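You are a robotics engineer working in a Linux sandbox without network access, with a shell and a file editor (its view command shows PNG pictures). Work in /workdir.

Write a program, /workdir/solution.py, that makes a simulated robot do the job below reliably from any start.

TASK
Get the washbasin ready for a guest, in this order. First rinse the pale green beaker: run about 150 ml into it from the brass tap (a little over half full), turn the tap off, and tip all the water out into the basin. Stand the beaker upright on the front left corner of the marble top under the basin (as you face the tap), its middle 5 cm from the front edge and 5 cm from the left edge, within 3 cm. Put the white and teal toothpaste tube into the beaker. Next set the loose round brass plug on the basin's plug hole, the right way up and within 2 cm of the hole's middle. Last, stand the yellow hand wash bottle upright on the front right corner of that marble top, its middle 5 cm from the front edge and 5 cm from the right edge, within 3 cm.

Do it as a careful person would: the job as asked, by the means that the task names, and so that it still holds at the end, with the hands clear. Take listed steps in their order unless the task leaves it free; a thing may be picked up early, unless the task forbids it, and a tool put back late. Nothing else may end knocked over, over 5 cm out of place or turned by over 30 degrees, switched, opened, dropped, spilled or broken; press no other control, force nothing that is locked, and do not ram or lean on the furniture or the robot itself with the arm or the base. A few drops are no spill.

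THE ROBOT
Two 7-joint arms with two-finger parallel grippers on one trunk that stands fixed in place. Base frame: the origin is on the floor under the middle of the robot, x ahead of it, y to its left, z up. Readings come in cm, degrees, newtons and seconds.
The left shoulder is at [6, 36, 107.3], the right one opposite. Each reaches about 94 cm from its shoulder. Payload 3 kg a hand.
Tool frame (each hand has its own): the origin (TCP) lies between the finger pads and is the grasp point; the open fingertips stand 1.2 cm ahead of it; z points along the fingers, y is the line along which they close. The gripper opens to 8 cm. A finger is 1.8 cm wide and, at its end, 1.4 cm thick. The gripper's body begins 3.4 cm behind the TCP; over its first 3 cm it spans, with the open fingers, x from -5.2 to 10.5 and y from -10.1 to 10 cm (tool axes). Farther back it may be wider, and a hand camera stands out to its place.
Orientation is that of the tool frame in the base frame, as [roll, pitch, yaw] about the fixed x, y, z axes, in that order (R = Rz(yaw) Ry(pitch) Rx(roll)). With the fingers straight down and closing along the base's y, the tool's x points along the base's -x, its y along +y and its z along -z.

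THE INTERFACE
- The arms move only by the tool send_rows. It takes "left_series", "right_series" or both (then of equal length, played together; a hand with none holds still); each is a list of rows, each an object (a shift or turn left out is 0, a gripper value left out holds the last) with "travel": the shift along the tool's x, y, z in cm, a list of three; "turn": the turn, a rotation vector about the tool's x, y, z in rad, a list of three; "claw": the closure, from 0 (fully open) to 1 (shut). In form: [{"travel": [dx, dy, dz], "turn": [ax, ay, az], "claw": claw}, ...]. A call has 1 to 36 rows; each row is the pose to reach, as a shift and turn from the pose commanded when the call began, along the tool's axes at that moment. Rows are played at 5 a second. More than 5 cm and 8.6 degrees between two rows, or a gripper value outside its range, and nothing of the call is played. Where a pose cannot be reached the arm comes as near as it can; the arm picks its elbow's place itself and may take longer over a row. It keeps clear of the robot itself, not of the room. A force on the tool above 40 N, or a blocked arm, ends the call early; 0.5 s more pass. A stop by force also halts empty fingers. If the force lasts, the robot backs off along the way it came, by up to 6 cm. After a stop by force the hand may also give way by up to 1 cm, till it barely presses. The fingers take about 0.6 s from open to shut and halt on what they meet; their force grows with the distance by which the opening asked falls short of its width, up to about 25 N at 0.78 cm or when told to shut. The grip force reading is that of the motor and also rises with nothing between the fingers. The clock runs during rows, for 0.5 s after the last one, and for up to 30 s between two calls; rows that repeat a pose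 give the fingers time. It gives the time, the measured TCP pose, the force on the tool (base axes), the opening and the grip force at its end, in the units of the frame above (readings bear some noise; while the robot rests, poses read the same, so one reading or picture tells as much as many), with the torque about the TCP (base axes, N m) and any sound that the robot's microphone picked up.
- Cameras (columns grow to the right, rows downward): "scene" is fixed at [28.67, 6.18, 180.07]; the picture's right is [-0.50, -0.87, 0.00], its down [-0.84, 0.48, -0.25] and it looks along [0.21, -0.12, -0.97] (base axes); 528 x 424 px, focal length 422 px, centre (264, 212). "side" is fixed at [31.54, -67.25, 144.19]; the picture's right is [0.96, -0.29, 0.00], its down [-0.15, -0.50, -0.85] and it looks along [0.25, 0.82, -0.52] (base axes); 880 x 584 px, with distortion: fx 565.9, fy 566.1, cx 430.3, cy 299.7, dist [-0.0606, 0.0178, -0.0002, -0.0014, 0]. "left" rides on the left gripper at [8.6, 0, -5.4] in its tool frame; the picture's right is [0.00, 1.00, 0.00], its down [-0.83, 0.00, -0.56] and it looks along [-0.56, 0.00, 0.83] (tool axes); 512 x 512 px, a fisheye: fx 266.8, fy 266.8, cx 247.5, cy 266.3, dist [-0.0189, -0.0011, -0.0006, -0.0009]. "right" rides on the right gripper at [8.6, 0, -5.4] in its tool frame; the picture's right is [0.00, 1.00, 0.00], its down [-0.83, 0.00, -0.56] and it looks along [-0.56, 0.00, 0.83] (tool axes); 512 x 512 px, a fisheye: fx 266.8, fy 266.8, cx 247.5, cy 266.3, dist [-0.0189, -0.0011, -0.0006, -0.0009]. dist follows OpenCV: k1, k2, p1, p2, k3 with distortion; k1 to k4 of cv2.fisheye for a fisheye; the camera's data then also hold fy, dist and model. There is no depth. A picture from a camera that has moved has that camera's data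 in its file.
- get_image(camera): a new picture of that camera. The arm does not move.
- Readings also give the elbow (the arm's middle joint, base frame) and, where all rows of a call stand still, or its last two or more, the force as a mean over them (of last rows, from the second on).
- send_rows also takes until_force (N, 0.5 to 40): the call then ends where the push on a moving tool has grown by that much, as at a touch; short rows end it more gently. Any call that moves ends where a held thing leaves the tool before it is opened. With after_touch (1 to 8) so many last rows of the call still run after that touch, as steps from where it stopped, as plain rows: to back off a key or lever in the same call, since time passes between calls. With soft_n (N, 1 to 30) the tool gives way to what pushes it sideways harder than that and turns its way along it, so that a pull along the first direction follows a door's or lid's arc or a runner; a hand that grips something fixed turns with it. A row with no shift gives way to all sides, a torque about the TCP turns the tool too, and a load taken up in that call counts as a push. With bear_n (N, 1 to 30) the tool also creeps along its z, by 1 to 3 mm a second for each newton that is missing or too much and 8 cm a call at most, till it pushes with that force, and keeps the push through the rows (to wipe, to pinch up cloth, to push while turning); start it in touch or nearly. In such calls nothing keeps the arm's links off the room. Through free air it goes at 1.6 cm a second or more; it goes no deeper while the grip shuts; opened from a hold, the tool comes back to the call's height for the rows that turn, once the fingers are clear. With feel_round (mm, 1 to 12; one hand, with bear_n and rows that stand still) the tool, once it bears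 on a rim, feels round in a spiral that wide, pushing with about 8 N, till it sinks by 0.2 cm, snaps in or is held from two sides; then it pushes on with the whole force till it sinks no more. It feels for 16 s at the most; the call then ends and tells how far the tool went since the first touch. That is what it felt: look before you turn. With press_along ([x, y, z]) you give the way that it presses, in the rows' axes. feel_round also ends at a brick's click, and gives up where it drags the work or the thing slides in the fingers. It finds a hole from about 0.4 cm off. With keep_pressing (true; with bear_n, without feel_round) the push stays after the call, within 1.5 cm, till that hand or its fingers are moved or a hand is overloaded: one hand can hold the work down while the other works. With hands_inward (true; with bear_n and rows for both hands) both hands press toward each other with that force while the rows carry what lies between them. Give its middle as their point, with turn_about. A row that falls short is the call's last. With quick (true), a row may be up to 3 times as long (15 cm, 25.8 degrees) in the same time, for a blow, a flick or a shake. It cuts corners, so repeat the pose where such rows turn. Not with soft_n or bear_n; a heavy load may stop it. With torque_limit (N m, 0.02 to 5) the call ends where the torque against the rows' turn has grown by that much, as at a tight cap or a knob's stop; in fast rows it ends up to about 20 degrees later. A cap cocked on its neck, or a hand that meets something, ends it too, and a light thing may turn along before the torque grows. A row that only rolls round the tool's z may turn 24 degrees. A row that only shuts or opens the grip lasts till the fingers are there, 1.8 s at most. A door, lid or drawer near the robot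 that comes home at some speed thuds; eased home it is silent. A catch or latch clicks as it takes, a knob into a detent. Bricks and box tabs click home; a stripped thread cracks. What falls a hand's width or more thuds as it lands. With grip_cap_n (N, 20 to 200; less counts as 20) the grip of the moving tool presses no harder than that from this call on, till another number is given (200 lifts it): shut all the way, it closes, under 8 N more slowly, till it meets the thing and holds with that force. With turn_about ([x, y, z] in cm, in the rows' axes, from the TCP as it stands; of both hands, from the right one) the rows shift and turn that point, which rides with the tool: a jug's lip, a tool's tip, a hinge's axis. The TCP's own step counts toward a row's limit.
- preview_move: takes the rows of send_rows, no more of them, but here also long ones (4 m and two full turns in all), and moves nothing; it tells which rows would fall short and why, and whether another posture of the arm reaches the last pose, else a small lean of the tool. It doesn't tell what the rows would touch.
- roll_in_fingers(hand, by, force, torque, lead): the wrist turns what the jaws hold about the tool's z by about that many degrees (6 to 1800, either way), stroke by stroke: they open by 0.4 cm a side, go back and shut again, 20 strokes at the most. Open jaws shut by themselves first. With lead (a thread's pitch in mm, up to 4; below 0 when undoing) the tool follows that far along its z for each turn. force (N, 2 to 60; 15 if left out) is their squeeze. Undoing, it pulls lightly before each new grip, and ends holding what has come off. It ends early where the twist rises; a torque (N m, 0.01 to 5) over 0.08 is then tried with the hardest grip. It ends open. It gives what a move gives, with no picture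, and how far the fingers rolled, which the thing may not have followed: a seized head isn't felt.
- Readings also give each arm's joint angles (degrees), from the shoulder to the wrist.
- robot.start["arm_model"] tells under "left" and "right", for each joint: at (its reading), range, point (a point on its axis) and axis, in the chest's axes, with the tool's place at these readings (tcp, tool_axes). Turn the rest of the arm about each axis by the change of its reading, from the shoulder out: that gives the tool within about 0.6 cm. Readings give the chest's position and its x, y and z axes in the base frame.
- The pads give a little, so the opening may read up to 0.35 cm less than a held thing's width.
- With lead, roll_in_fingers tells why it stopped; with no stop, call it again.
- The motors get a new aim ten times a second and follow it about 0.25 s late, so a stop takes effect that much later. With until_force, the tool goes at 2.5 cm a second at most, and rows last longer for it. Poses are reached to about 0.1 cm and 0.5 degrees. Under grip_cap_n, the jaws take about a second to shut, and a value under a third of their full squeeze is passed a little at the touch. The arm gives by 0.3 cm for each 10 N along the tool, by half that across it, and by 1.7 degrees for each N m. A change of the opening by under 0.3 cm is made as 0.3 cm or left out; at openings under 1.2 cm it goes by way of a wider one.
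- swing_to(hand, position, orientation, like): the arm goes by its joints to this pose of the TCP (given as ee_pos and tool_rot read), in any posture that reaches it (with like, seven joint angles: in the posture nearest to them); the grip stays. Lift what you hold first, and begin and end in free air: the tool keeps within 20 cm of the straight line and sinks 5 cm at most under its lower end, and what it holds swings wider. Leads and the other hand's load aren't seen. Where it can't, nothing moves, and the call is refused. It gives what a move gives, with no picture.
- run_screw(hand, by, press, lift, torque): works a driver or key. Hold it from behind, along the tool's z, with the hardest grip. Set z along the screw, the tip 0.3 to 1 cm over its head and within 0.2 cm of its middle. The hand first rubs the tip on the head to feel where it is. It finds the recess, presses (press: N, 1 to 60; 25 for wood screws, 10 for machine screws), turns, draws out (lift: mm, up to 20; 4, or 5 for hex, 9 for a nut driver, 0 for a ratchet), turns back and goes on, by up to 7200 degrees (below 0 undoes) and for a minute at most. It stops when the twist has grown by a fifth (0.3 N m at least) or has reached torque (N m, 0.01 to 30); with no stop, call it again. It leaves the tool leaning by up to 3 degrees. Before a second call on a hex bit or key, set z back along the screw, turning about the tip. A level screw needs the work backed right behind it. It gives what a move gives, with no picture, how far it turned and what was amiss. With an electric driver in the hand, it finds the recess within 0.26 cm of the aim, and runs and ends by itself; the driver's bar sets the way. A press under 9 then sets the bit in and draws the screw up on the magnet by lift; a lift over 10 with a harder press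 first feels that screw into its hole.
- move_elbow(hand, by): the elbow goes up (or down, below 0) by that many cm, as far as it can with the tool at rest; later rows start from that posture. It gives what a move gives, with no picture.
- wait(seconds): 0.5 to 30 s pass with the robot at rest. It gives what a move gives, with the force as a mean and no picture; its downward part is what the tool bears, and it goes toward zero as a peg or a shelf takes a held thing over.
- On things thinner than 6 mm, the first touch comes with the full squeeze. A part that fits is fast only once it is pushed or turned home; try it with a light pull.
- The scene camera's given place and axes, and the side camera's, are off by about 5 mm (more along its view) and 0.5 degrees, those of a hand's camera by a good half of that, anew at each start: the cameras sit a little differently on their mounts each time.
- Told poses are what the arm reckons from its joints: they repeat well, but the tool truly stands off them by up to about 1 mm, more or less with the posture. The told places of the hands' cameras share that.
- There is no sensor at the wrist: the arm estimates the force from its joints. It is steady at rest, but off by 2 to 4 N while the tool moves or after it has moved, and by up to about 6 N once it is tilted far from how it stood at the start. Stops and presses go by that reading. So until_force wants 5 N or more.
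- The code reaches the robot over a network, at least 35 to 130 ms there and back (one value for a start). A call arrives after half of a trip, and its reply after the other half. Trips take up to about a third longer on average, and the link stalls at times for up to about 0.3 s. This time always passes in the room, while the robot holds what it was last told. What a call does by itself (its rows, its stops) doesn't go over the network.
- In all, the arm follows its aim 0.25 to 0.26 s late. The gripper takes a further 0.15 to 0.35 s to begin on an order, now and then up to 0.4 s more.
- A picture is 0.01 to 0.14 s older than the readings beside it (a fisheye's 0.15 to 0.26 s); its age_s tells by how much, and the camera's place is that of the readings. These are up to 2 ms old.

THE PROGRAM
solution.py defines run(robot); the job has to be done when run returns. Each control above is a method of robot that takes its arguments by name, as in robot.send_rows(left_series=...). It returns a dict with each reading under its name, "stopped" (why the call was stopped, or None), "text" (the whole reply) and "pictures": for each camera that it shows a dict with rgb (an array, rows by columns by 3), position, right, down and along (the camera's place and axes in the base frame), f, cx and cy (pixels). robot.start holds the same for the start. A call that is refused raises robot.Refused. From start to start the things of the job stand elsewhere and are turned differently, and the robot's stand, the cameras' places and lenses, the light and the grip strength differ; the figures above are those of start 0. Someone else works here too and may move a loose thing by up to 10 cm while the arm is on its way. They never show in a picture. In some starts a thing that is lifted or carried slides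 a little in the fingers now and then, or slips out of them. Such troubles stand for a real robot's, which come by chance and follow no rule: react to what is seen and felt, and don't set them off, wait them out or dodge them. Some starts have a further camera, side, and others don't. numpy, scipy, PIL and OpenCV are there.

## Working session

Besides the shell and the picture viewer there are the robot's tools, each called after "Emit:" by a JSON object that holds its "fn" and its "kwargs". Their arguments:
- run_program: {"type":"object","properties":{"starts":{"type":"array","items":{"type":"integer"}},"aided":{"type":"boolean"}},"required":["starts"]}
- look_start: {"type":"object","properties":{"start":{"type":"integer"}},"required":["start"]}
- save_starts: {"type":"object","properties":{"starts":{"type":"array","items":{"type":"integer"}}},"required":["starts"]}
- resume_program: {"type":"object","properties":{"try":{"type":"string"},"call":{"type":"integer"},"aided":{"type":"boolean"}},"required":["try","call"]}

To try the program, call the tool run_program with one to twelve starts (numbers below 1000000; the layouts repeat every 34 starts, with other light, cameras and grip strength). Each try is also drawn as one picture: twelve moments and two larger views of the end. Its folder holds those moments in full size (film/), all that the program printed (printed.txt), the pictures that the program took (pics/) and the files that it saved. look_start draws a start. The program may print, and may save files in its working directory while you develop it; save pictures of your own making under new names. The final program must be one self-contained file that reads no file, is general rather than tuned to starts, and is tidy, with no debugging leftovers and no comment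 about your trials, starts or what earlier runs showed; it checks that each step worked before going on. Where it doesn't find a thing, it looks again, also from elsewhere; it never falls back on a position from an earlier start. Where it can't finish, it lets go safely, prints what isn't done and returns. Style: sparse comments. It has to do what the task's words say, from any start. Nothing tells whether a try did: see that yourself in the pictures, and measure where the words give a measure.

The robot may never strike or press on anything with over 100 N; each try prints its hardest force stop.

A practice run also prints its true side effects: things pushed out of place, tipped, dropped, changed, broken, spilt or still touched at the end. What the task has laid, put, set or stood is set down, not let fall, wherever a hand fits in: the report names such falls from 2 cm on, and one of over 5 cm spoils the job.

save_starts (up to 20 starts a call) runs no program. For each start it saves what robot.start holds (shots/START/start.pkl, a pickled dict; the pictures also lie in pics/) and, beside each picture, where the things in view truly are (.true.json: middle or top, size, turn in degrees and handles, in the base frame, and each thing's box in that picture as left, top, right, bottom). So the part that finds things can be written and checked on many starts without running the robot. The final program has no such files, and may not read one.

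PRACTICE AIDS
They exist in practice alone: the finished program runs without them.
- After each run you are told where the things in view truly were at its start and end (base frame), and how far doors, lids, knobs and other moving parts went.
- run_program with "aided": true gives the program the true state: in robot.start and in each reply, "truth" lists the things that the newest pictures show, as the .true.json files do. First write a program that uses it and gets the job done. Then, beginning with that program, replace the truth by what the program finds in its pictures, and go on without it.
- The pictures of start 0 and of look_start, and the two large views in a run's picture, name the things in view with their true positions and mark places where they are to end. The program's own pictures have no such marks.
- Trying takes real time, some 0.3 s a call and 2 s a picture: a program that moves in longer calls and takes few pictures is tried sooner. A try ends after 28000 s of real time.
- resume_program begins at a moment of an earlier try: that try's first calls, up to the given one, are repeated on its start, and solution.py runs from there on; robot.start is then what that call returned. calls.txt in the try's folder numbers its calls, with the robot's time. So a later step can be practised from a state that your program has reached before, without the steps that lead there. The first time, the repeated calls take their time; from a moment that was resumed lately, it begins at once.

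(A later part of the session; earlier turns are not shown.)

```bash
cd /workdir && cat src/c_eyes.py
```

```text
def circle(radius, height, count=48):
    t = np.linspace(0, 2 * np.pi, count + 1)
    P = np.stack([radius * np.cos(t), radius * np.sin(t), height + 0 * t], -1)
    return np.stack([P[:-1], P[1:]], 1)


def pieces(a, b, pitch=1.5):
    P = np.linspace(a, b, int(np.linalg.norm(np.subtract(b, a)) / pitch) + 2)
    return np.stack([P[:-1], P[1:]], 1)


class Body:
    """A surface through rings of height, half width, half thickness and the paint up to the next ring."""

    def __init__(self, rings, around=24):
        bands = [pieces(a[:3], b[:3])[:, 0] for a, b in zip(rings, rings[1:])]
        z, a, b = np.vstack(bands + [rings[-1][:3]]).T[:, :, None]
        t = np.linspace(0, 2 * np.pi, around, endpoint=False)
        V = np.stack([a * np.cos(t), b * np.sin(t), z + 0 * t], -1)
        W = np.roll(V, -1, 1)
        self.middles = (V[1:] + V[:-1] + W[1:] + W[:-1]).reshape(-1, 3) / 4
        self.normals = np.cross(W[1:] - V[:-1], V[1:] - W[:-1]).reshape(-1, 3) / 2
        self.paints = np.repeat([ring[3] for ring in rings[:-1]], [len(band) * around for band in bands])
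        face = np.arange(len(self.paints)).reshape(-1, around)
        self.edges = np.concatenate([np.stack([V, W], 2)[1:-1], np.stack([V[:-1], V[1:]], 2)]).reshape(-1, 2, 3)
        self.sides = np.concatenate([np.stack([face[:-1], face[1:]], 2), np.stack([face, np.roll(face, 1, 1)], 2)]).reshape(-1, 2)
        a, b = self.sides.T
        self.convex = ((self.middles[b] - self.middles[a]) * self.normals[a]).sum(1) < 1e-9
        self.drawn = (self.paints[a] == '') != (self.paints[b] == '')

    def facing(self, eyes):
        """The faces' areas as seen from some places; below zero where they are turned away."""
        return (eyes @ self.normals.T - (self.middles * self.normals).sum(1)) / cdist(eyes, self.middles)

    def outline(self, facing):
        a, b = (facing > 0)[:, self.sides.T].transpose(1, 0, 2)
        return np.nonzero((a != b) & self.convex | a & b & self.drawn)


# Each paint's weight, the share of its area that shows it, and its ranges of redness, greenness and brightness.
PAINTS = {
    'gold': (1.0, 0.8, (0.07, 9), (0.2, 9), (-9, 9)),
    'yellow': (0.7, 0.9, (0.02, 0.14), (0.08, 0.32), (-0.6, 9)),
    'green': (0.8, 0.7, (-0.17, 0.03), (0.05, 0.3), (-9, 9)),
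    'teal': (0.8, 0.3, (-9, -0.12), (0.08, 9), (-9, 9)),
    'white': (0.2, 0.9, (-0.1, 0.07), (-0.07, 0.08), (-0.25, 9)),
    'black': (0.5, 1.0, (-9, 9), (-0.2, 0.12), (-9, -0.55)),
}
BODIES = {
    'beaker': Body([(0, 0, 0, 'green'), (0, 2.9, 2.9, 'green'), (0.3, 3.2, 3.2, 'green'), (8.73, 3.58, 3.58, ''),
                    (8.73, 3.3, 3.3, 'green'), (8.73, 0, 0, '')]),
    'tube': Body([(0, 0, 0, ''), (0, 1.55, 1.55, ''), (1.8, 1.5, 1.5, ''), (2.1, 1.78, 1.78, 'teal'), (3.3, 1.85, 1.85, 'teal'),
                  (4.5, 1.95, 1.8, 'white'), (6, 2.05, 1.7, 'white'), (9, 2.35, 1.25, 'white'), (14, 2.7, 0.25, 'white'),
                  (15.9, 2.8, 0.06, ''), (16.5, 2.8, 0.05, ''), (16.5, 0, 0, '')]),
    'plug': Body([(0, 0, 0, ''), (0, 2.05, 2.05, ''), (0.7, 2.2, 2.2, ''), (0.78, 2.63, 2.63, 'gold'), (1.08, 2.6, 2.6, 'gold'),
                  (1.3, 0.5, 0.5, 'gold'), (2.4, 0.5, 0.5, 'gold'), (2.45, 0.82, 0.82, 'gold'), (2.95, 0.78, 0.78, 'gold'),
                  (2.95, 0, 0, '')]),
    'bottle': Body([(0, 0, 0, 'yellow'), (0, 2.0, 2.0, 'yellow'), (0.35, 2.34, 2.34, 'yellow'), (12, 2.33, 2.33, 'yellow'),
                    (13.2, 1.9, 1.9, 'yellow'), (14.3, 1.0, 1.0, 'yellow'), (15.7, 1.0, 1.0, 'black'), (15.7, 1.22, 1.22, 'black'),
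                    (17, 1.2, 1.2, 'black'), (17, 0, 0, '')]),
    'lever': Body([(-7.9, 0, 0, 'gold'), (-7.9, 0.57, 0.57, 'gold'), (-2, 0.57, 0.57, '')]),
}
BASIN = Body([(80.8, 16.9, 16.9, ''), (84, 17.35, 17.35, ''), (90.75, 17.72, 17.72, ''), (91.1, 17.56, 17.56, ''),
              (91.26, 17.2, 17.2, ''), (91.26, 0, 0, '')], 72)
DRAIN = circle(3.06, HOLE_Z + 0.1, 20)
# The outline of an open finger's dark pad as the hand's camera sees it, in the tool frame.
PAD = np.array([(0.9, 4.86, 1.0), (0.9, 3.8, 0.98), (0.5, 3.77, 0.82), (-0.3, 3.8, 0.79), (-0.5, 3.88, 0.35),
                (-0.5, 3.81, -0.65), (-0.5, 4.6, -0.68), (0.9, 4.84, -0.47)])


def furniture_edges(eye):
    """Pieces of the washbasin's outlines that show from a place."""
    basin = BASIN.edges[BASIN.outline(BASIN.facing(eye[None]))[1]]
    edges = [basin[basin[:, :, 2].min(1) > 82], DRAIN]
    for a, b, outside in (((FRONT_X, RIGHT_Y), (FRONT_X, LEFT_Y), eye[0] < FRONT_X),
                          ((FRONT_X, RIGHT_Y), (WALL_X - 3, RIGHT_Y), eye[1] < RIGHT_Y),
                          ((FRONT_X, LEFT_Y), (WALL_X - 3, LEFT_Y), eye[1] > LEFT_Y)):
        edges.append(pieces((*a, TOP_Z - 1.1 * outside), (*b, TOP_Z - 1.1 * outside)))
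    for a, b in zip(SPOUT, SPOUT[1:]):
        side = unit(np.cross(b - a, eye - a)) * 1.07
        edges += [pieces(a + s, b + s) for s in (side, -side)]
    return np.concatenate(edges)


def behind_wall(P, eye, inner, outer, gloom):
    """Whether an upright vessel with its mouth at the origin hides points from an eye; it is dark from some depth on."""
    sight = eye - P
    below = np.clip(-P[..., 2] / np.maximum(sight[..., 2], 1e-6), 0, 1)
    level, start = sight[..., :2], P[..., :2]
    nearest = np.clip(-(start * level).sum(-1) / ((level ** 2).sum(-1) + 1e-9), 0, below)
    here, least, last = (np.linalg.norm(start + t[..., None] * level, axis=-1) for t in (0 * below, nearest, below))
    return (below > 0) & np.where(here < inner, (last > inner) | (P[..., 2] < -gloom), least < np.minimum(here, outer) - 0.15)


def normals(ends):
    """Middles, unit normals and lengths of pieces of line in a picture."""
    along = ends[..., 1, :] - ends[..., 0, :]
    length = np.sqrt(np.einsum('...i,...i', along, along)) + 1e-9
    return ends.mean(-2), along[..., ::-1] * [1, -1] / length[..., None], length


def sample(image, uv):
    points = np.clip(uv, -9, 4000).reshape(-1, 2).astype(np.float32)
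    padded = np.resize(points, (len(points) // 1024 + 1, 1024, 2))
    values = cv2.remap(image, padded, None, cv2.INTER_LINEAR)
    return values.reshape(-1, *image.shape[2:])[:len(points)].reshape(*uv.shape[:-1], *image.shape[2:])


def softened(errors):
    return np.sign(errors) * np.sqrt(np.log1p(errors ** 2))


@dataclass
class Match:
    """A fitted pose, the evidence for it and how much of the thing shows, both summed over the pictures."""
    thing: Thing
    evidence: float
    seen: float

    def beats(self, least, share):
        return self.evidence > max(least, share * self.seen)


class View:
    """A picture with its camera's geometry and the colours and edges read off it."""

    def __init__(self, eyes, camera, picture):
        self.eyes, self.camera, self.lens = eyes, camera, picture
        self.axes = np.array([picture['right'], picture['down'], picture['along']], float)
        self.place = np.array(picture['position'], float)
        self.rgb = cv2.GaussianBlur(np.asarray(picture['rgb'], np.float32), (0, 0), 0.7)
        r, g, b = np.log(self.rgb + 12).transpose(2, 0, 1)
        self.light, self.chroma = (r + g + b) / 3, cv2.GaussianBlur(np.dstack([r - g, g - b]), (0, 0), 0.7)
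        self.tool = next((arm.base_pose for arm in eyes.arms if arm.name == camera), None)
        self.robot = [arm.body(arm.q) if arm.name != camera else [part[:8] for part in arm.hand(*arm.kin.pose(arm.q), arm.gap)]
                      for arm in eyes.arms]
        self.usual_light = np.median(self.light[40:-100, 100:-100])
        self.structures = {}

    def pixels(self, C):
        """Pixels of points in the camera's axes."""
        lens, (x, y, z) = self.lens, np.moveaxis(C, -1, 0)
        k = lens.get('dist')
        if lens.get('model') == 'fisheye':
            r = np.sqrt(x * x + y * y) + 1e-9
            t = np.minimum(np.arctan2(r, z), 1.5)
            t2 = t * t
            gain = t * (1 + t2 * (k[0] + t2 * (k[1] + t2 * (k[2] + t2 * k[3])))) / r
            a, b = x * gain, y * gain
        else:
            a, b = x / np.maximum(z, 1e-3), y / np.maximum(z, 1e-3)
            if k is not None:
                r2 = np.minimum(a * a + b * b, 1.5)
                gain = 1 + r2 * (k[0] + r2 * (k[1] + r2 * k[4]))
                a, b = a * gain + 2 * k[2] * a * b + k[3] * (r2 + 2 * a * a), b * gain + 2 * k[3] * a * b + k[2] * (r2 + 2 * b * b)
        return np.stack([lens['cx'] + lens['f'] * a, lens['cy'] + lens.get('fy', lens['f']) * b], -1)

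    def project_base(self, P, mount=None):
        mount = self.eyes.mounts[self.camera] if mount is None else mount
        return self.pixels((P - self.place - mount[:3] @ self.axes) @ (self.axes.T @ Rotation.from_rotvec(mount[3:]).as_matrix()))

    def project(self, P):
        return self.project_base(self.eyes.world.to_base(P))

    @property
    def eye(self):
        return self.eyes.world.from_base(self.place + self.eyes.mounts[self.camera][:3] @ self.axes)

    def sight(self, things=()):
        """A test for which points show past the robot, the basin and some things."""
        eye, depth = self.eye, np.full(self.light.shape, 999, np.float32)
        if self.tool:
            rows, columns = np.indices(depth.shape)
            a, b = (columns - self.lens['cx']) / self.lens['f'], (rows - self.lens['cy']) / self.lens['f']
            depth[(np.hypot(a, b) > 1.0) | (b > 0.66 - 0.23 * a ** 2)] = 0
        vessels, covers = [(RIM_Z * Z, 16.5, 17.5, 20)], []
        for thing in things:
            if thing.name == 'beaker' and thing.lean < 10:
                vessels.append((thing.at(thing.height), 3.3, 3.7, 3.7))
            else:
                covers.append((np.linalg.norm(thing.at(thing.height / 2) - eye), self.project(thing.skin())))
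        for centres, radii in self.robot:
            for centre, radius in zip(centres, radii):
                ray = centre - self.place
                if ray @ self.axes[2] > radius:
                    across = unit(np.cross(ray, self.axes[1]))
                    rim = centre + radius * circle(1.05, 0, 12)[:, 0] @ [across, unit(np.cross(ray, across)), Z]
                    covers.append((np.linalg.norm(ray) - radius, self.project_base(rim)))
        for distance, outline in covers:
            hull = cv2.convexHull(np.clip(outline, -9999, 9999).astype(np.int32))
            depth[(cv2.fillConvexPoly(np.zeros(depth.shape, np.uint8), hull, 1) > 0) & (depth > distance)] = distance
        depth = cv2.erode(depth, np.ones((3, 3)), borderValue=0)

        def shows(P, uv):
            walled = np.any([behind_wall(P - mouth, eye - mouth, *size) for mouth, *size in vessels], axis=0)
            return (sample(depth, uv) > np.linalg.norm(P - eye, axis=-1)) & ~walled
        return shows

    def contrast(self, uv, normal, blur=1):
        """From 0 to 1: how clearly an edge runs across a direction at some pixels."""
        if blur not in self.structures:
            tones = np.dstack([self.light, self.chroma * np.float32([1.5, 1.2])])
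            tones = cv2.GaussianBlur(tones, (0, 0), blur) if blur > 1 else tones
            gx, gy = (cv2.Sobel(tones, cv2.CV_32F, *order, scale=np.hypot(blur, 1) / 8) for order in ((1, 0), (0, 1)))
            xx, xy, yy = (gx * gx).sum(2), (gx * gy).sum(2), (gy * gy).sum(2)
            peak = cv2.dilate(np.sqrt(xx + yy), np.ones((2 * blur + 3,) * 2)) + 0.025
            self.structures[blur] = np.dstack([xx, xy, yy]) / peak[..., None] ** 2
        xx, xy, yy = np.moveaxis(sample(self.structures[blur], uv), -1, 0)
        a, b = normal[..., 0], normal[..., 1]
        across = np.maximum(xx * a * a + 2 * xy * a * b + yy * b * b, 0)
        return np.maximum(np.sqrt(across) - np.sqrt(np.maximum(xx + yy - across, 0)), 0)

    def paint(self, name, uv):
        """From 0 to 1: how much some pixels look like a paint."""
        red, yellow = np.moveaxis(sample(self.chroma, uv) - self.eyes.casts[self.camera], -1, 0)
        tones = red, yellow - red, sample(self.light, uv) - self.usual_light
        return np.min([np.clip(0.5 + np.minimum(tone - low, high - tone) / blur, 0, 1)
                       for tone, (low, high), blur in zip(tones, PAINTS[name][2:], (0.05, 0.07, 0.4))], axis=0)

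    def likeness(self, body, p, R, shows, step):
        """For poses of a body that are a step apart: the evidence for each, and the share of it that shows."""
        facing = body.facing(apply(R.transpose(0, 2, 1), self.eye - p))
        blur = 2 ** int(np.clip(np.log2(step * self.lens['f'] / np.linalg.norm(self.eye - p.mean(0))), 0, 3))
        pose, edge = body.outline(facing)
        ends = p[pose, None] + body.edges[edge] @ R[pose].transpose(0, 2, 1)
        uv, normal, length = normals(self.project(ends))
        parts = [(1.0, 1.0, pose, length / np.bincount(pose, length)[pose], shows(ends.mean(1), uv), self.contrast(uv, normal, blur))]
        for paint in set(body.paints) & set(PAINTS):
            pose, face = np.nonzero((facing > 0) & (body.paints == paint))
            P = p[pose] + apply(R[pose], body.middles[face])
            uv = self.project(P)
            size, least = facing[pose, face], np.linalg.norm(body.normals[body.paints == paint], axis=1).sum() / 5
            share = size / np.maximum(np.bincount(pose, size), least)[pose]
            parts.append((*PAINTS[paint][:2], pose, share, shows(P, uv), self.paint(paint, uv)))
        totals = 0
        for weight, cover, pose, share, shown, match in parts:
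            seen, agreed = (np.bincount(pose, share * shown * value, len(p)) for value in (1, match / cover))
            totals += weight * np.array([np.minimum(agreed, seen) - 0.25 * seen, seen])
        return totals / sum(part[0] for part in parts)


class Eyes:
    def __init__(self, world, left, right):
        self.world, self.arms = world, (left, right)
        self.mounts = {camera: np.zeros(6) for camera in world.robot.start['pictures']}
        self.casts = {camera: np.zeros(2) for camera in self.mounts}
        self.first = []

    def snap(self, camera):
        time.sleep(0.3)
        return View(self, camera, self.world.call('get_image', camera=camera)['pictures'][camera])

    def overview(self):
        return [self.snap(camera) for camera in self.mounts if camera not in ('left', 'right')]

    def locate(self):
        """Find the basin by its rim and brass drain, then the way the washbasin faces by its outlines."""
        world = self.world
        views = self.first = [View(self, camera, picture) for camera, picture in world.robot.start['pictures'].items()]
        places = np.mgrid[35:95:0.75, -40:50:0.75, 0:1].reshape(3, -1).T
        scene = next(view for view in views if view.camera == 'scene')
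        uv, normal, _ = normals(scene.project_base(places[:, None, None] + circle(RIM_R - 0.2, RIM_Z, 32)))
        gold = scene.paint('gold', scene.project_base(places[:, None] + circle(2.2, HOLE_Z, 8)[:, 0]))
        world.origin = places[np.argmax(scene.contrast(uv, normal, 2).mean(1) + 0.3 * gold.mean(1))]
        sights, scores = [view.sight() for view in views], {}
        for yaw in range(-90, 91, 2):
            world.axes, scores[yaw] = rotd(Z, yaw), 0
            for view, shows in zip(views, sights):
                edges = furniture_edges(view.eye)
                uv, normal, _ = normals(view.project(edges))
                spout = view.paint('gold', view.project(np.linspace(SPOUT[0], SPOUT[1], 20)))
                scores[yaw] += (view.contrast(uv, normal, 4) - 0.2) @ shows(edges.mean(1), uv) + spout.sum()
        world.axes = rotd(Z, max(scores, key=scores.get))
        self.scores = scores
        return self.align(views, [10, 6, 3])

    def pads(self, views):
        """For each hand's camera, the middles of the open fingers' pads and the pixels where they show."""
        found = []
        for arm in self.arms:
            own = [view for view in views if view.camera == arm.name]
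            light = np.log(np.mean([view.rgb.mean(2) for view in own], axis=0) + 12)
            for side in (-1, 1):
                P = own[0].tool[0] + PAD * [1, side, 1] @ own[0].tool[1].T
                outline = own[0].project_base(P, np.zeros(6))
                left, top = outline.min(0).astype(int) - 4
                inside = cv2.fillPoly(np.zeros((70, 60), np.float32), [np.round((outline - [left, top]) * 8).astype(np.int32)], 1, cv2.LINE_8, 3)
                template = cv2.Laplacian(cv2.GaussianBlur(inside, (0, 0), 1.5), cv2.CV_32F)
                match = cv2.matchTemplate(light[top - 24:top + 94, left - 24:left + 84], template, cv2.TM_CCORR)
                shift = np.array(cv2.minMaxLoc(match)[3]) - 24
                found.append((own[0], P, outline.mean(0) + shift))
        return found

    def align(self, views, reaches):
        """Fit the vanity's place and the cameras' small mounting errors to the edges in some pictures."""
        world, cameras = self.world, list(self.mounts)
        spread = np.concatenate([np.array([0.2, 0.2, 0.4, 0.004, 0.004, 0.004]) * (1 if camera in ('left', 'right') else 1.8)
                                 for camera in cameras])
        pads, sights = self.pads(views), [view.sight() for view in views]
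        for reach in reaches:
            matches, steps = [], np.arange(-reach, reach + 0.1, 0.25)
            for view, shows in zip(views, sights):
                edges = furniture_edges(view.eye)
                P, (uv, normal, _) = edges.mean(1), normals(view.project(edges))
                contrast = view.contrast(uv[:, None] + steps[:, None] * normal[:, None], normal[:, None])
                best = np.argmax(contrast * np.exp(-0.5 * (steps / reach) ** 2), axis=1)
                weight = np.minimum(contrast[np.arange(len(best)), best] / 0.6, 1) * (np.abs(steps[best]) < reach)
                matches.append([view] + [a[shows(P, uv)] for a in (P, uv + steps[best, None] * normal, normal, weight)])

            def misfit(x):
                mounts, turn = dict(zip(cameras, (x[3:] * spread).reshape(-1, 6))), rotd(Z, x[2])
                errors = [weight * ((view.project_base(P @ turn.T + [x[0], x[1], 0], mounts[view.camera]) - uv) * normal).sum(1)
                          for view, P, uv, normal, weight in matches]
                shifts = [view.project_base(P, mounts[view.camera]).mean(0) - uv for view, P, uv in pads]
                return np.r_[0.5 * softened(np.concatenate(errors) / max(0.6, reach / 4)),
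                             3 * softened(np.concatenate(shifts) / max(2, reach)), x[3:]]

            start = np.r_[world.origin[:2], bearing(world.axes[:, 0]), np.concatenate(list(self.mounts.values())) / spread]
            x = least_squares(misfit, start, max_nfev=8).x
            world.origin, world.axes = np.r_[x[:2], 0], rotd(Z, x[2])
            self.mounts.update(zip(cameras, (x[3:] * spread).reshape(-1, 6)))
        self.matches, self.padm = matches, pads
        return np.mean(np.concatenate([weight * (np.abs(((view.project(P) - uv) * normal).sum(1)) < 1)
                                       for view, P, uv, normal, weight in matches]))

    def calibrate(self, views):
        """Measure the vanity and the cameras from closer by; the basin and the marble tell each camera's colour cast."""
        views = self.first + views
        quality = self.align(views, [8, 5, 3, 2])
        white = np.concatenate([circle(r, z)[:, 0] for r, z in ((8, 79.3), (12, 80.2), (16, 85), (17.5, 87), (20.5, TOP_Z))])
        for camera in self.casts:
            tints = [np.zeros((1, 2))]
            for view in views:
                if view.camera == camera:
                    uv = view.project(white)
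                    tints.append(sample(view.chroma, uv)[view.sight()(white, uv) & (sample(view.rgb, uv).max(1) < 235)])
            self.casts[camera] = np.median(np.concatenate(tints), axis=0)
        return quality

    def fit(self, views, guess, freedom, starts=None, pivot=0.0, stiffness=0.0):
        """The likeliest pose of a thing among shifts and turns of a guess; the turns go about a height on its axis."""
        others = [thing for name, thing in self.world.things.items() if name != guess.name and name not in self.held()]
        sights, rng = [view.sight(others) for view in views], np.random.default_rng(0)
        x = np.linspace(0, 1, 300)[:, None] * rng.normal(size=(300, len(freedom))) @ freedom if starts is None else starts
        for step in (0.8, 0.6, 0.45, 0.3, 0.2, 0.14, 0.1, 0.07, 0.05, 0.03):
            R = Rotation.from_rotvec(x[:, 3:]).as_matrix() @ guess.R
            p = guess.at(pivot) + x[:, :3] - pivot * R[:, :, 2]
            evidence, seen = sum(view.likeness(BODIES[guess.name], p, R, shows, step) for view, shows in zip(views, sights))
            best = np.argsort(stiffness * ((x @ np.linalg.pinv(freedom)) ** 2).sum(1) - evidence)[:12]
            x = np.vstack([x[best], np.repeat(x[best], 10, 0) + step * rng.normal(size=(120, len(freedom))) @ freedom])
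        return Match(Thing(guess.name, p[best[0]], R[best[0]]), evidence[best[0]], seen[best[0]])

    def held(self):
        return [arm.hold.name for arm in self.arms if arm.hold]

    def on_top(self, views, name):
        """The likeliest upright pose of a thing anywhere on the marble top."""
        guess = Thing(name, TOP_Z * Z)
        x = np.mgrid[FRONT_X:WALL_X:0.9, RIGHT_Y:LEFT_Y:0.9, 0:1, 0:1, 0:1, 0:1].reshape(6, -1).T
        x = x[np.hypot(x[:, 0], x[:, 1]) > (17 if name == 'plug' else 16.5 + guess.radius / 2)]
        x[:, 5] = np.random.default_rng(0).uniform(-1.6, 1.6, len(x))
        return self.fit(views, guess, np.eye(6)[[0, 1, 5]], x)

    def in_beaker(self, views):
        """The likeliest pose of the tube standing or leaning in the beaker."""
        x = np.random.default_rng(0).uniform(-1, 1, (1500, 6)) * [1.2, 1.2, 0, 0.2, 0.2, 1.6]
        guess = Thing('tube', self.world.things['beaker'].at(BEAKER_FLOOR))
        return self.fit(views, guess, np.diag([1, 1, 0, 0.15, 0.15, 1])[[0, 1, 3, 4, 5]], x, 6, 0.003)

    def hole_is_covered(self, views):
        """The open drain is much darker inside than its brass ring; only the hands' cameras show that well."""
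        parts, shades = [np.concatenate([circle(r, HOLE_Z, 16)[:, 0] for r in radii]) for radii in ((1.2, 1.6, 2), (2.75,))], []
        for view in views:
            shows = view.sight()
            if view.tool and all(shows(P, view.project(P)).mean() > 0.8 for P in parts):
                shades.append(np.subtract(*(np.median(sample(view.light, view.project(P))) for P in parts)))
        return bool(shades) and np.median(shades) > -0.25

    def in_bowl(self, views):
        """The likeliest pose of the plug, the right way up, on the floor of the bowl."""
        covered = self.hole_is_covered(views)
        x = np.mgrid[-12:12:0.8, -12:12:0.8, 0:1, 0:1, 0:1, 0:1].reshape(6, -1).T
        reach = np.hypot(x[:, 0], x[:, 1])
        x[:, 2] = np.interp(reach, *BASIN_PROFILE[:6:-1].T) - HOLE_Z
        match = self.fit(views, Thing('plug', HOLE_Z * Z), np.diag([1, 1, 0.15, 0.1, 0.1, 0])[:5], x[reach < 2 if covered else reach > 6])
        if not covered and np.hypot(*match.thing.p[:2]) < 4:
            match.evidence = 0
        return match

    def anywhere(self, views, name):
        matches = [self.on_top(views, name)]
        if name == 'tube' and 'beaker' in self.world.things:
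            matches.append(self.in_beaker(views))
        if name == 'plug':
            matches.append(self.in_bowl(views))
        return max(matches, key=lambda match: match.evidence)

    def search(self, views):
        """Add to the known things those that some pictures show clearly."""
        for name in ('beaker', 'bottle', 'plug', 'tube'):
            if name not in self.world.things:
                match = self.anywhere(views, name)
                if match.beats(0.3, 0.2):
                    self.world.things[name] = match.thing

    def confirm(self, arm, name, within):
        """Look at a thing from where a hand is; it counts as lost unless it shows near its known place."""
        views, known = [self.snap(arm.name)], self.world.things.pop(name)
        match = self.anywhere(views, name)
        if known.p[2] < TOP_Z + 0.3:
            near = self.fit(views, known, np.diag([1, 1, 0, 0, 0, 0.25])[[0, 1, 5]], stiffness=0.06)
            match = near if near.evidence > match.evidence - 0.1 else match
        self.last = match
        if not match.beats(0.08, 0.15) or offset(match.thing, known) > within:
            raise Trouble(f'the {name} is not where it was')
        self.world.things[name] = match.thing
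        return match.thing

    def in_hand(self, arm):
        """Notice a held thing's sliding and turning between the pads."""
        (p, R), none, views = arm.pose, np.zeros(3), [self.snap(arm.name)]
        freedom = np.array([[*0.5 * R[:, 0], *none], [*0.2 * R[:, 1], *none], [*R[:, 2], *none],
                            [*none, *0.03 * R[:, 0]], [*none, *0.1 * R[:, 1]], [*none, *0.03 * R[:, 2]]])
        thing, pivot = arm.hold.carried_to(p, R), -arm.hold.p @ arm.hold.R[:, 2]
        still, slid = (self.fit(views, thing, scale * freedom, pivot=pivot, stiffness=0.015) for scale in (0.15, 1))
        if slid.evidence > still.evidence + 0.05:
            arm.hold = slid.thing.seen_from(p, R)
        self.last = still, slid

    def lever(self, arm):
        """How far the lever hangs from where it was expected."""
        match = self.fit([self.snap(arm.name)], Thing('lever', LEVER_PIVOT), np.eye(6)[:3] * 0.4, stiffness=0.03)
        if not match.beats(0.2, 0.2):
            raise Trouble('the lever does not show')
        return match.thing.p - LEVER_PIVOT
```

```bash
cd /workdir && cat src/d_task.py
```

```text
BEAKER_GOAL = np.array([FRONT_X + 5, LEFT_Y - 5, TOP_Z])
BOTTLE_GOAL = np.array([FRONT_X + 5, RIGHT_Y + 5, TOP_Z])
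PLUG_GOAL = np.array([0, 0, HOLE_Z])
BEAKER_FLOOR = 0.5
CARRY_Z = RIM_Z + 2.5
SKIM = 1.5
OPENING = {'beaker': 8.0, 'tube': 4.5, 'plug': 4.5, 'bottle': 5.5}
HELD_GAP = {'beaker': (6.4, 7.5), 'tube': (0.15, 2.2), 'plug': (0.8, 2.4), 'bottle': (1.8, 3.0)}

# Grips on upright things: the fingers' tilt from straight down, their height on the thing, a cost.
POURING_GRIPS = [(82, 5.5, 0), (72, 7.3, 1.5), (57, 7.6, 3), (50, 7.6, 3)]
GRIPS = {
    'beaker': [(0, 6.3, 0), (10, 6.7, 0), (20, 7.1, 0.5), (30, 7.4, 1), (40, 7.6, 1.5)],
    'tube': [(0, 13.7, 0), (12, 14.1, 0.3), (24, 14.5, 1)],
    'plug': [(20, 2.9, 0), (27, 2.95, 0), (34, 2.95, 0), (41, 2.95, 0)],
    'bottle': [(0, 15.9, 0), (15, 16.0, 0), (30, 16.2, 0.5), (42, 16.4, 1)],
}

# A stage takes the path before it and yields the paths that could follow; Arm.plan picks among them.


def pointing(R):
    """The level direction toward which the fingers lean."""
    return unit(flat(R[:, 2]) - 0.01 * flat(R[:, 0]))


def holding(hold, foot, R):
    """The tool pose with axes R that brings a held thing's foot to a place."""
    return foot - R @ hold.p, R


def vantages(target, used):
    """Stage: poses whose camera sees a place past the basin, from a direction not used yet."""
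    def stage(_):
        for head in range(0, 360, 30):
            for tilt, roll in ((0, 0), (20, 0), (10, 180), (35, 180), (50, 180)):
                R = tool_axes(head, tilt, roll)
                back = R @ unit([0.25, 0, -1])
                sight = target + np.outer(np.arange(2, 25), back)
                hidden = np.maximum(0, 2.5 - basin_distance(sight).min())
                cost = 2 * hidden + abs(back[2] - 0.85) * 6 + sum(8 * (back @ other > 0.9) for other in used)
                yield Path([(target + 35 * back - R @ CAMERA_MOUNT, R)], cost=cost)
    return stage


def grasps(thing, grips):
    """Stage: from a pose with a good view of an upright thing to the pose that grips it."""
    if thing.name == 'tube':
        heads = [(bearing(thing.R[:, 0]) + a + b, abs(b) / 15) for a in (0, 180) for b in (0, -15, 15)]
    else:
        heads = [(bearing(-thing.p) + a, 0) for a in range(-180, 180, 15)]

    def stage(_):
        for head, awry in heads:
            for tilt, height, cost in grips:
                R, ahead = tool_axes(head, tilt, 180 * (tilt > 65)), heading(head)
                p = thing.at(height)
                way = [p - 10 * R[:, 2], p - 4 * R[:, 2]]
                if tilt > 65 or thing.name == 'beaker' and tilt > 25:
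                    p = p - ahead * min(tilt / 100, 0.6)
                    way = [p - 11 * ahead + 6 * Z, p - 5.5 * ahead + 1.5 * Z]
                yield Path([(w, R) for w in way + [p]], OPENING[thing.name], None, thing.name, cost + awry, thing.seen_from(p, R))
    return stage


def carried(before, poses, cost=0.0, target=None):
    return Path(poses, np.mean(HELD_GAP[before.hold.name]), before.hold, target, cost, before.hold)


def turns(before, most=90):
    """Tool axes that keep the held thing upright, each with its turn about the vertical."""
    R = before.poses[-1][1]
    axis = R @ before.hold.R[:, 2]
    upright = rot(np.cross(axis, Z), np.arccos(np.clip(axis[2], -1, 1))) @ R
    return [(angle, rotd(Z, angle) @ upright) for angle in np.arange(-most, most + 1, 15)]


def corner(thing):
    """The roomiest place of the marble top on a thing's side, from which it can rise past the rim."""
    return unit([FRONT_X, LEFT_Y if thing.p[1] > 0 else RIGHT_Y, 0]) * (RIM_R + 1.2 + thing.radius) + TOP_Z * Z


def skims(before, goal):
    """Ways to carry the held thing low over the top and around the basin to above a goal, with their costs."""
    p, R0 = before.poses[-1]
    thing = before.hold.carried_to(p, R0)
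    span, least = wrap(bearing(goal) - bearing(thing.p)), RIM_R + 1.0 + thing.radius
    for angle, R in turns(before, 90 if abs(span) > 8 else 30):
        poses = [(p + max(0, TOP_Z + SKIM - thing.p[2]) * Z, R0)]
        for t in np.linspace(0, 1, int(abs(span) / 15) + 2)[1:]:
            at = flat(thing.p + t * (goal - thing.p))
            at = unit(at) * max(np.linalg.norm(at), least) + (TOP_Z + SKIM) * Z
            poses.append(holding(before.hold, at, rotd(Z, angle * (t - 1)) @ R))
        yield poses, abs(angle) / 90


def raising(before):
    """Stage: raise the held thing above the rim, if possible where the top lies under it on all sides."""
    p, R = before.poses[-1]
    thing = before.hold.carried_to(p, R)
    reach, rise = np.hypot(*thing.p[:2]), max(0, CARRY_Z - thing.p[2]) * Z
    if reach < RIM_R or thing.p[2] > RIM_Z:
        yield carried(before, [(p + rise, R)])
        return
    outward = unit(flat(thing.p)) * np.clip(RIM_R + 1.2 + thing.radius - reach, 0, 3.5)
    yield carried(before, [(p + 0.8 * Z + 0.3 * outward, R), (p + SKIM * Z + outward, R), (p + rise + outward, R)], 5)
    for poses, cost in skims(before, corner(thing)):
        yield carried(before, poses + [(poses[-1][0] + (CARRY_Z - TOP_Z - SKIM) * Z, poses[-1][1])], cost)


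def along_top(goal):
    """Stage: carry a thing low over the top and stand it at a goal."""
    def stage(before):
        for poses, cost in skims(before, goal):
            yield carried(before, poses + [holding(before.hold, goal, poses[-1][1])], cost)
    return stage


def over_basin(goal, into=None):
    """Stage: carry a raised thing over the basin and lower it at a goal."""
    def stage(before):
        foot = before.hold.carried_to(*before.poses[-1]).p
        middle = flat(foot + goal) / 2
        middle *= min(1, 9 / np.linalg.norm(middle))
        above = flat(goal) if into else unit(flat(goal)) * max(np.hypot(*goal[:2]), RIM_R + 1.2 + before.hold.radius)
        for angle, R in turns(before, 120):
            poses = [holding(before.hold, middle + CARRY_Z * Z, rotd(Z, -angle / 2) @ R),
                     holding(before.hold, above + CARRY_Z * Z, R),
                     holding(before.hold, flat(goal) + (goal[2] + (11 if into else 3)) * Z, R), holding(before.hold, goal, R)]
            yield carried(before, poses, abs(angle) / 90, into)
    return stage


def onto_hole(before):
    """Stage: bring the raised plug to the plug hole, the hand no more tilted than the bowl allows."""
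    for angle, upright in turns(before):
        ahead, tilt = pointing(upright), np.degrees(np.arccos(min(1, -upright[2, 2])))
        for lean in {0, min(0, 25 - tilt), np.clip(22 - tilt, -15, 15)}:
            R = rotd(upright[:, 1], -lean) @ upright
            goal = PLUG_GOAL + 2.2 * np.sin(np.radians(abs(lean))) * Z
            feet = [CARRY_Z * Z - 6 * ahead, goal + 4 * Z - ahead, goal + 2.5 * Z, goal]
            yield carried(before, [holding(before.hold, f, R) for f in feet], abs(angle) / 90 + abs(lean) / 10)


def under_tap(lever_plans):
    """Stage: hold the raised beaker under the outlet, leaving room for the hand at the lever."""
    def stage(before):
        for angle, R in turns(before, 135):
            ahead = pointing(R)
            if -10 <= bearing(ahead) <= 80:
                at = flat(OUTLET) - 0.6 * ahead
                for fall in (3, 6):
                    feet = [at - 7 * ahead + CARRY_Z * Z, at + (OUTLET[2] - fall - before.hold.height) * Z]
                    path = carried(before, [holding(before.hold, f, R) for f in feet], abs(bearing(ahead) - 45) / 45)
                    path.beside = lever_plans
                    yield path
    return stage


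def tipping(before):
    """Stage: tip the beaker sideways about its lip over the middle of the bowl, and right it again."""
    for angle, R in turns(before, 45)[::2]:
        ahead = pointing(R)
        for side in (-70, 70):
            way = rotd(Z, side) @ ahead
            lip = before.hold.at(before.hold.height) + 3.5 * R.T @ way
            for height in (98, 102, 106):
                poses = []
                for tip in (0, 30, 55, 75, 95, 118):
                    tipped = rotd(np.cross(Z, way), tip) @ R
                    poses.append((np.array([-4, -1, height]) + way * 1.5 - 2 * ahead - tipped @ lip, tipped))
                yield carried(before, poses + poses[-2::-1], abs(angle) / 60 + (height - 98) / 4)


def letting_go(before):
    """Stage: draw the open hand back from what it has set down; turned, its camera sees the flat tube's face."""
    p, R = before.poses[-1]
    name = before.hold.name
    backs = [-5.5 * R[:, 2]] if name != 'beaker' else [6 * unit(Z - pointing(R)), 6 * Z]
    for back in backs:
        for turn in (-45, 45) if name == 'tube' else (0,):
            yield Path([(p + back, R), (p + 2 * back, rotd(Z, turn) @ R)], OPENING[name], target=name)


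def on_lever(angle, p, R):
    turn = rotd(Y, angle)
    return LEVER_PIVOT + turn @ (p - LEVER_PIVOT), turn @ R


def lever_grasps(_):
    """Stage: pinch the lever's end from the left and pull it."""
    p = LEVER_PIVOT - 6.7 * Z
    for head in (-20, -28, -36):
        for tilt in (68, 75, 82):
            R = tool_axes(head, tilt)
            poses = [(p - 8 * R[:, 2], R), (p - 3 * R[:, 2], R), (p, R), on_lever(16, p, R)]
            yield Path(poses, 3.5, target='lever')
```

```bash
cd /workdir && cat src/e_job.py src/x_debug.py
```

```text
WATER_ML = 150
ML_PER_N = 1000 / 9.81
EASY_PLAN = 10
SIGHTS = [(-5, -20.5, 80), (-16, 10, 80), (-8, 19.5, 80), (9, -20.5, 80), (0, 0, 84), (-19.5, 0, 80), (9, 19.5, 80)]


class Job:
    def __init__(self, robot):
        self.world = World(robot)
        self.left, self.right = Arm('left', self.world), Arm('right', self.world)
        self.left.other, self.right.other = self.right, self.left
        self.eyes = Eyes(self.world, self.left, self.right)
        self.things = self.world.things
        self.water = 0.0
        self.rinsed = False
        self.lever_plans = None

    def park(self, arm):
        """Fold an arm away from the washbasin and from the other arm."""
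        if arm.rest is None:
            postures = np.radians([(a, b, 0, d, 0, 95, 0) for a in range(-120, 121, 15) for b in (-35, -50) for d in (130, 145, 158)])
            spots = arm.body(postures)[0]
            apart = np.linalg.norm(self.world.from_base(spots)[..., :2] - (-10, 0), axis=-1).min(1)
            aside = (spots[..., 1] * np.sign(arm.kin.shoulder[1])).min(1)
            arm.rest = postures[np.argmin(2 * shortfall(arm.margin(postures), 2, 10) - np.minimum(apart, 48) / 6
                                          - np.minimum(aside, 25) / 8 + np.abs(postures - arm.q)[:, :2].sum(1) / 2)]
        if np.abs(arm.rest - arm.q).max() > 0.3:
            arm.travel(arm.rest)

    def choose(self, stages, arms, easy=EASY_PLAN):
        """The first arm that has an easy plan, else the one with the best; the other arm is parked."""
        offers = []
        for arm in arms:
            self.park(arm.other)
            try:
                offers.append((arm, arm.plan(stages, anywhere=True)))
            except Trouble:
                continue
            if offers[-1][1].cost < easy:
                break
        if not offers:
            raise Trouble('no arm finds a free way')
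        return min(offers, key=lambda offer: offer[1].cost)

    def look_at(self, place, arms, used):
        arm, plan = self.choose([vantages(np.array(place, float), used)], arms)
        arm.travel(plan.first)
        used.append(arm.pose[1] @ unit([0.25, 0, -1]))
        return self.eyes.snap(arm.name)

    def survey(self):
        """Find the washbasin, then measure it and the hands' cameras from closer by."""
        self.eyes.locate()
        self.park(self.left)
        self.park(self.right)
        views, used = self.eyes.overview(), []
        for place, arm in zip(SIGHTS, (self.right, self.right, self.left)):
            views.append(self.look_at(place, [arm, arm.other], used))
        self.eyes.calibrate(views)
        self.eyes.search(views)

    def find_missing(self):
        """Look from one place after another until every loose thing is found."""
        views, used = [], []
        for place in SIGHTS * 2:
            if len(self.things) == len(SHAPES):
                return
            arms = [self.right, self.left] if place[1] < 15 else [self.left, self.right]
            views = views[-3:] + [self.look_at(place, arms, used)] + self.eyes.overview()[:1]
            self.eyes.search(views)
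        if len(self.things) < len(SHAPES):
            raise Trouble('not found: ' + ', '.join(set(SHAPES) - set(self.things)))

    def pick(self, name, grips, stages, arms):
        """Take a thing, looking at it again from close by before the fingers go in."""
        for arm in arms:
            if arm.hold and arm.hold.name == name:
                return arm
        thing = self.things[name]
        arm, plan = self.choose([grasps(thing, grips)] + stages, arms)
        arm.open(OPENING[name])
        try:
            arm.travel(plan.first)
        except Halted:
            arm.shunned.append(plan.first)
            raise
        path = plan.paths[0]
        planned = path.poses
        for leg, speed in ((1, 6), (2, 2.5)):
            seen = self.eyes.confirm(arm, name, 1.5)
            path.poses = [(p + seen.at(path.hold.height) - thing.at(path.hold.height), R) for p, R in planned[leg:]]
            try:
                arm.plan([lambda _: [path]] + stages)
                arm.follow(path.poses[:1], speed=speed, **{'until_force': 7} if leg == 2 else {})
            except Trouble:
                arm.shunned.append(plan.first)
                raise
        arm.shut(HELD_GAP[name][1])
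        arm.hold = seen.seen_from(*arm.pose)
        self.check_grip(arm)
        self.eyes.in_hand(arm)
        return arm

    def check_grip(self, arm):
        name = arm.hold.name
        if not HELD_GAP[name][0] < arm.gap < HELD_GAP[name][1]:
            arm.hold = None
            self.things.pop(name, None)
            raise Trouble(f'the {name} is not in the fingers')

    def carry(self, arm, stages, count):
        """Play the first stages of a plan, checking the grip and planning anew after each."""
        for i in range(count):
            arm.follow(arm.plan(stages[i:]).paths[0].poses, speed=4 if stages[i] is raising else 7)
            self.check_grip(arm)
            self.eyes.in_hand(arm)

    def set_down(self, arm, stage):
        """Carry the held thing to where a stage ends, lower it until it stands and let go."""
        name = arm.hold.name
        path, away = arm.plan([stage, letting_go]).paths
        arm.follow(path.poses[:-1], speed=5)
        self.check_grip(arm)
        self.eyes.in_hand(arm)
        p, R = path.poses[-1]
        last, height = np.inf, arm.pose[0][2] - p[2]
        while height > 0.15 and last - height > 0.25:
            goal, speed = (1.5, 2.5) if height > 2.2 else (-0.3, 1.0)
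            arm.move(p + goal * Z, R, speed=speed, until_force=6)
            self.check_grip(arm)
            last, height = height, arm.pose[0][2] - p[2]
        if height > 2.5:
            arm.move(arm.pose[0] + 3 * Z, R, speed=4)
            raise Trouble(f'the {name} met something on its way down')
        shift = arm.pose[0] - p
        self.things[name] = path.hold.carried_to(p, R)
        arm.open(OPENING[name])
        arm.hold = None
        for (p, R), speed in zip(away.poses, (4, 12)):
            arm.follow([(p + shift, R)], speed=speed)
        self.eyes.confirm(arm, name, 8)

    def weigh(self, seconds=0.5):
        """The time and the load on the beaker's hand, in ml of water above an unknown offset."""
        reply = self.world.call('wait', seconds=seconds)
        return reply['time_s'] - seconds / 2, -reply['right_mean force'][2] * ML_PER_N

    def flow(self, weights):
        return theilslopes(*np.array(weights).T[::-1])[0]

    def fill(self):
        """Pull the lever, time the flow by the beaker's gain in weight and shut the tap again."""
        arm = self.left
        plan = arm.plan([lever_grasps], anywhere=True)
        arm.open(3.5)
        arm.travel(plan.first)
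        shift = self.eyes.lever(arm)
        view, near, grip = [(p + shift, R) for p, R in plan.paths[0].poses[:3]]

        def lever_at(angle):
            p, R = on_lever(angle, grip[0] - shift, grip[1])
            return p + shift, R

        arm.follow([near], speed=8)
        arm.follow([grip], speed=2.5, until_force=7)
        arm.shut(1.2, force=20)
        if not 0.7 < arm.gap < 1.6:
            raise Trouble('the lever is not in the fingers')
        self.check_grip(self.right)
        try:
            arm.move(*lever_at(11), speed=3, start=grip)
            began = self.world.readings['time_s']
            weights = [self.weigh() for _ in range(3)]
            while True:
                rate = self.flow(weights)
                left = began + (WATER_ML - self.water) / max(rate, 1e-3) - 1.5 - self.world.readings['time_s']
                if left < 1.7 or rate < 3 or self.right.gap < HELD_GAP['beaker'][0]:
                    break
                weights.append(self.weigh())
            time.sleep(np.clip(left, 0, 1.7) * (rate >= 3))
        finally:
            arm.move(*lever_at(-4.5), speed=3, start=lever_at(11))
        self.water += max(rate, 0) * (self.world.readings['time_s'] - began - 0.3)
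        print('FILLED %.1f %.0f' % (rate, self.water))
        if self.flow([self.weigh() for _ in range(4)]) > 3:
            arm.move(*lever_at(-9), speed=2, until_force=20)
        arm.move(*lever_at(-1.5), start=lever_at(-4.5))
        arm.open(3.5)
        arm.follow([near, view], speed=6)
        self.park(arm)
        if self.water < 0.85 * WATER_ML:
            raise Trouble('too little water ran into the beaker')

    def pour(self, stages):
        arm = self.right
        poses = arm.plan(stages).paths[0].poses
        arm.follow(poses[:2], speed=5, spin=20)
        arm.follow(poses[2:6], speed=4, spin=10)
        self.weigh(3)
        self.check_grip(arm)
        self.water, self.rinsed = 0.0, True
        arm.follow(poses[6:], speed=7)
        self.eyes.in_hand(arm)

    def pouring_cost(self, place, stages):
        beaker = self.things['beaker']
        self.things['beaker'] = Thing('beaker', place)
        try:
            return self.choose([grasps(self.things['beaker'], POURING_GRIPS)] + stages, [self.right])[1].cost
        except Trouble:
            return np.inf
        finally:
            self.things['beaker'] = beaker

    def rinse(self):
        """The right hand holds the beaker; where it can hardly get at it, the beaker is first moved forward."""
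        arm, beaker = self.right, self.things['beaker']
        if not arm.hold:
            self.park(arm)
            self.lever_plans = self.left.plans([lever_grasps], anywhere=True)
        stages = [raising, under_tap(self.lever_plans), tipping, over_basin(BEAKER_GOAL), letting_go]
        cost = 0 if arm.hold else self.pouring_cost(beaker.p, stages)
        if cost > 14:
            places = [rotd(Z, angle) @ corner(beaker) for angle in (0, 7)]
            costs = [self.pouring_cost(place, stages) + 2 * i for i, place in enumerate(places)]
            if min(costs) < cost - 4:
                self.move_along_top('beaker', places[np.argmin(costs)], [self.left, self.right])
        self.pick('beaker', POURING_GRIPS, stages, [arm])
        if self.water < 0.85 * WATER_ML:
            self.carry(arm, stages, 2)
            self.fill()
        self.pour(stages[2:])

    def move_along_top(self, name, goal, arms):
        stage = along_top(goal)
        self.set_down(self.pick(name, GRIPS[name], [stage, letting_go], arms), stage)

    def move_over_rim(self, name, stage):
        stages = [raising, stage, letting_go]
        arm = self.pick(name, GRIPS[name], stages, [self.right, self.left])
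        self.carry(arm, stages, 1)
        self.set_down(arm, stage)

    def stand_beaker(self):
        if self.right.hold:
            self.set_down(self.right, over_basin(BEAKER_GOAL))
        else:
            self.move_along_top('beaker', BEAKER_GOAL, [self.left, self.right])

    def put_tube(self):
        self.move_over_rim('tube', over_basin(self.things['beaker'].at(BEAKER_FLOOR), 'beaker'))

    def set_plug(self):
        self.move_over_rim('plug', onto_hole)

    def stand_bottle(self):
        self.move_along_top('bottle', BOTTLE_GOAL, [self.right, self.left])

    def stands(self, name, goal, within, lean=8):
        thing = self.things.get(name)
        held = any(arm.hold and arm.hold.name == name for arm in (self.left, self.right))
        return bool(thing) and not held and thing.lean < lean and np.linalg.norm(thing.p - goal) < within

    def steps_left(self):
        beaker = self.things.get('beaker')
        steps = [('rinse the beaker', self.rinse, self.rinsed),
                 ('stand the beaker on the front left corner', self.stand_beaker, self.stands('beaker', BEAKER_GOAL, 2)),
                 ('put the tube into the beaker', self.put_tube, beaker and self.stands('tube', beaker.p, 3, 35)),
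                 ('set the plug on the plug hole', self.set_plug, self.stands('plug', PLUG_GOAL, 1.4, 20)),
                 ('stand the bottle on the front right corner', self.stand_bottle, self.stands('bottle', BOTTLE_GOAL, 2))]
        return [(words, action) for words, action, done in steps if not done]

    def recover(self):
        """After a trouble: notice what has left the fingers and bring empty hands into free air."""
        for arm in (self.left, self.right):
            try:
                if arm.hold:
                    self.check_grip(arm)
            except Trouble as trouble:
                print(trouble)
            if not arm.hold and arm.margin(arm.q) < 2:
                arm.open(max(arm.gap, 4.5))
                arm.withdraw()

    def run(self):
        self.survey()
        troubles = 0
        while troubles < 7:
            try:
                self.find_missing()
                steps = self.steps_left()
                if not steps:
                    break
                steps[0][1]()
            except Trouble as trouble:
                print('Trouble:', trouble)
                troubles += 1
                self.recover()
        for arm in (self.left, self.right):
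            self.park(arm)
        self.eyes.overview()
        for words, _ in self.steps_left():
            print('Not done:', words)


def run(robot):
    Job(robot).run()


import pickle as _pickle, time as _time, traceback as _tb
np.set_printoptions(precision=2, suppress=True, linewidth=200)
_LOG, _PICS = [], []
_call0 = World.call
def _call(self, control, **k):
    q0 = {h: self.readings[h + '_joint angles'] for h in ('left', 'right')}
    import sys
    f = sys._getframe(1); chain = []
    while f and len(chain) < 9:
        if f.f_code.co_name not in ('rows', 'follow', 'move', 'swing', '_call', 'run', '<module>', '<listcomp>') and 'solution' in f.f_code.co_filename: chain.append(f.f_code.co_name)
        f = f.f_back
    r = _call0(self, control, **k)
    _LOG.append((control, k, q0, {a: b for a, b in r.items() if a not in ('pictures', 'truth')}))
    if control == 'get_image':
        _PICS.append((len(_LOG), k['camera'], r['pictures'][k['camera']], r.get('truth'), dict((a, b) for a, b in self.readings.items() if a not in ('pictures', 'truth', 'text', 'arm_model')), chain))
    elif control != 'wait':
        h = k.get('hand') or ('left' if 'left_series' in k else 'right')
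        e = '' if control != 'swing_to' else 'dq %.1f' % np.abs(np.array(k['like']) - r[h + '_joint angles']).max()
        extra = [l for l in r['text'].split('\n') if l.split(':')[0] not in r]
        print(f"#{len(_LOG)} {r['time_s']:.1f} {'<'.join(chain[:3])} {h[0]}", self.from_base(np.array(r[h + '_ee_pos'])).round(1), 'q', np.round(r[h + '_joint angles']).astype(int), 'F', r[h + '_contact_force'], 'gap', r[h + '_finger_gap'], r[h + '_gripper_force'], e, (r['stopped'] or '')[:90], extra or '', r.get('sound', ''))
    return r
World.call = _call
_plan0 = Arm.plan
def _plan(self, stages, anywhere=False):
    t = _time.time()
    try: p = _plan0(self, stages, anywhere)
    except Trouble: print('  plan failed', self.name, round(_time.time() - t, 1)); raise
    print('  plan', self.name, 'cost %.2f' % p.cost, 't %.1f' % (_time.time() - t), [(round(bearing(np.cross(x.poses[-1][1][:, 1], Z))), round(np.degrees(np.arccos(np.clip(-x.poses[-1][1][2, 2],-1,1)))), round(float(x.cost), 1)) for x in p.paths])
    return p
Arm.plan = _plan
_NAME = {'beaker': 'rinsing beaker', 'tube': 'toothpaste tube', 'plug': 'basin plug', 'bottle': 'hand wash bottle'}
def _err(world, thing):
    t = _PICS[-1][3] if _PICS else None
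    t = {x['name']: x for x in (t['things'] if isinstance(t, dict) else t or [])}.get(_NAME[thing.name])
    s = '%s lean %.0f' % (thing.p.round(1), thing.lean)
    if not t: return s, 0
    d = thing.at({'bottle': 8.4}.get(thing.name, thing.height / 2)) - world.from_base(np.array(t['centre']))
    return s + ' err %s true tilt %s' % (d.round(1), t['tilt']), np.linalg.norm(d)
def _m(m): return 'ev%.2f s%.2f' % (m.evidence, m.seen)
if hasattr(Eyes, 'fit'):
    _fit0, _any0, _conf0, _in0, _cal0, _lev0 = Eyes.fit, Eyes.anywhere, Eyes.confirm, Eyes.in_hand, Eyes.calibrate, Eyes.lever
    def _fit(self, views, guess, *a, **k):
        m = _fit0(self, views, guess, *a, **k); _FITS.append(m); return m
    _FITS = []
    def _any(self, views, name):
        m = _any0(self, views, name); print('   any', name, len(views), _m(m), _err(self.world, m.thing)[0]); return m
    def _conf(self, arm, name, *a):
        try: t = _conf0(self, arm, name, *a)
        finally: print('   last fit', name, _m(_FITS[-1]), _err(self.world, _FITS[-1].thing)[0], 'pic', len(_PICS) - 1)
        s, e = _err(self.world, t)
        if e > 0.6: print('OFF', name, s)
        return t
    def _in(self, arm):
        h = arm.hold; _in0(self, arm); s, e = _err(self.world, arm.hold.carried_to(*arm.pose))
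        print('HELD_OFF' if e > 1 else 'SLID' if offset(h, arm.hold) > 1.1 else '   held', h.name, s, '%.1f' % offset(h, arm.hold), _m(_FITS[-2]), _m(_FITS[-1]), 'pic', len(_PICS) - 1)
    def _cal(self, views):
        print('   calibrated', _cal0(self, views), self.world.origin, bearing(self.world.axes[:, 0]))
    def _lev(self, arm):
        s = _lev0(self, arm); print('   lever', s); return s
    Eyes.fit, Eyes.anywhere, Eyes.confirm, Eyes.in_hand, Eyes.calibrate, Eyes.lever = _fit, _any, _conf, _in, _cal, _lev
_run0 = run
def run(robot):
    import io, contextlib
    s = robot.start
    if 'mock' in type(robot).__dict__: return _run0(robot)
    for c, p in s['pictures'].items(): _PICS.append((0, c, p, s.get('truth'), dict((a, b) for a, b in s.items() if a not in ('pictures', 'truth', 'text')), []))
    buf = io.StringIO()
    with contextlib.redirect_stdout(buf):
        try: _run0(robot)
        except Exception as e:
            print('EXC', repr(e)[:150]); print(_tb.format_exc().replace('\n', '\n    '))
            r = robot.get_image(camera='scene'); _PICS.append((len(_LOG), 'scene', r['pictures']['scene'], r.get('truth'), {}, ['end']))
    open('log.txt', 'w').write(buf.getvalue())
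    print(' | '.join(l[:110] for l in buf.getvalue().split('\n') if l[:1].isalpha() and not l.startswith(('pour', 'Traceback')))[-420:])
    _pickle.dump((_LOG, _PICS), open('xlog.pkl', 'wb'))
```

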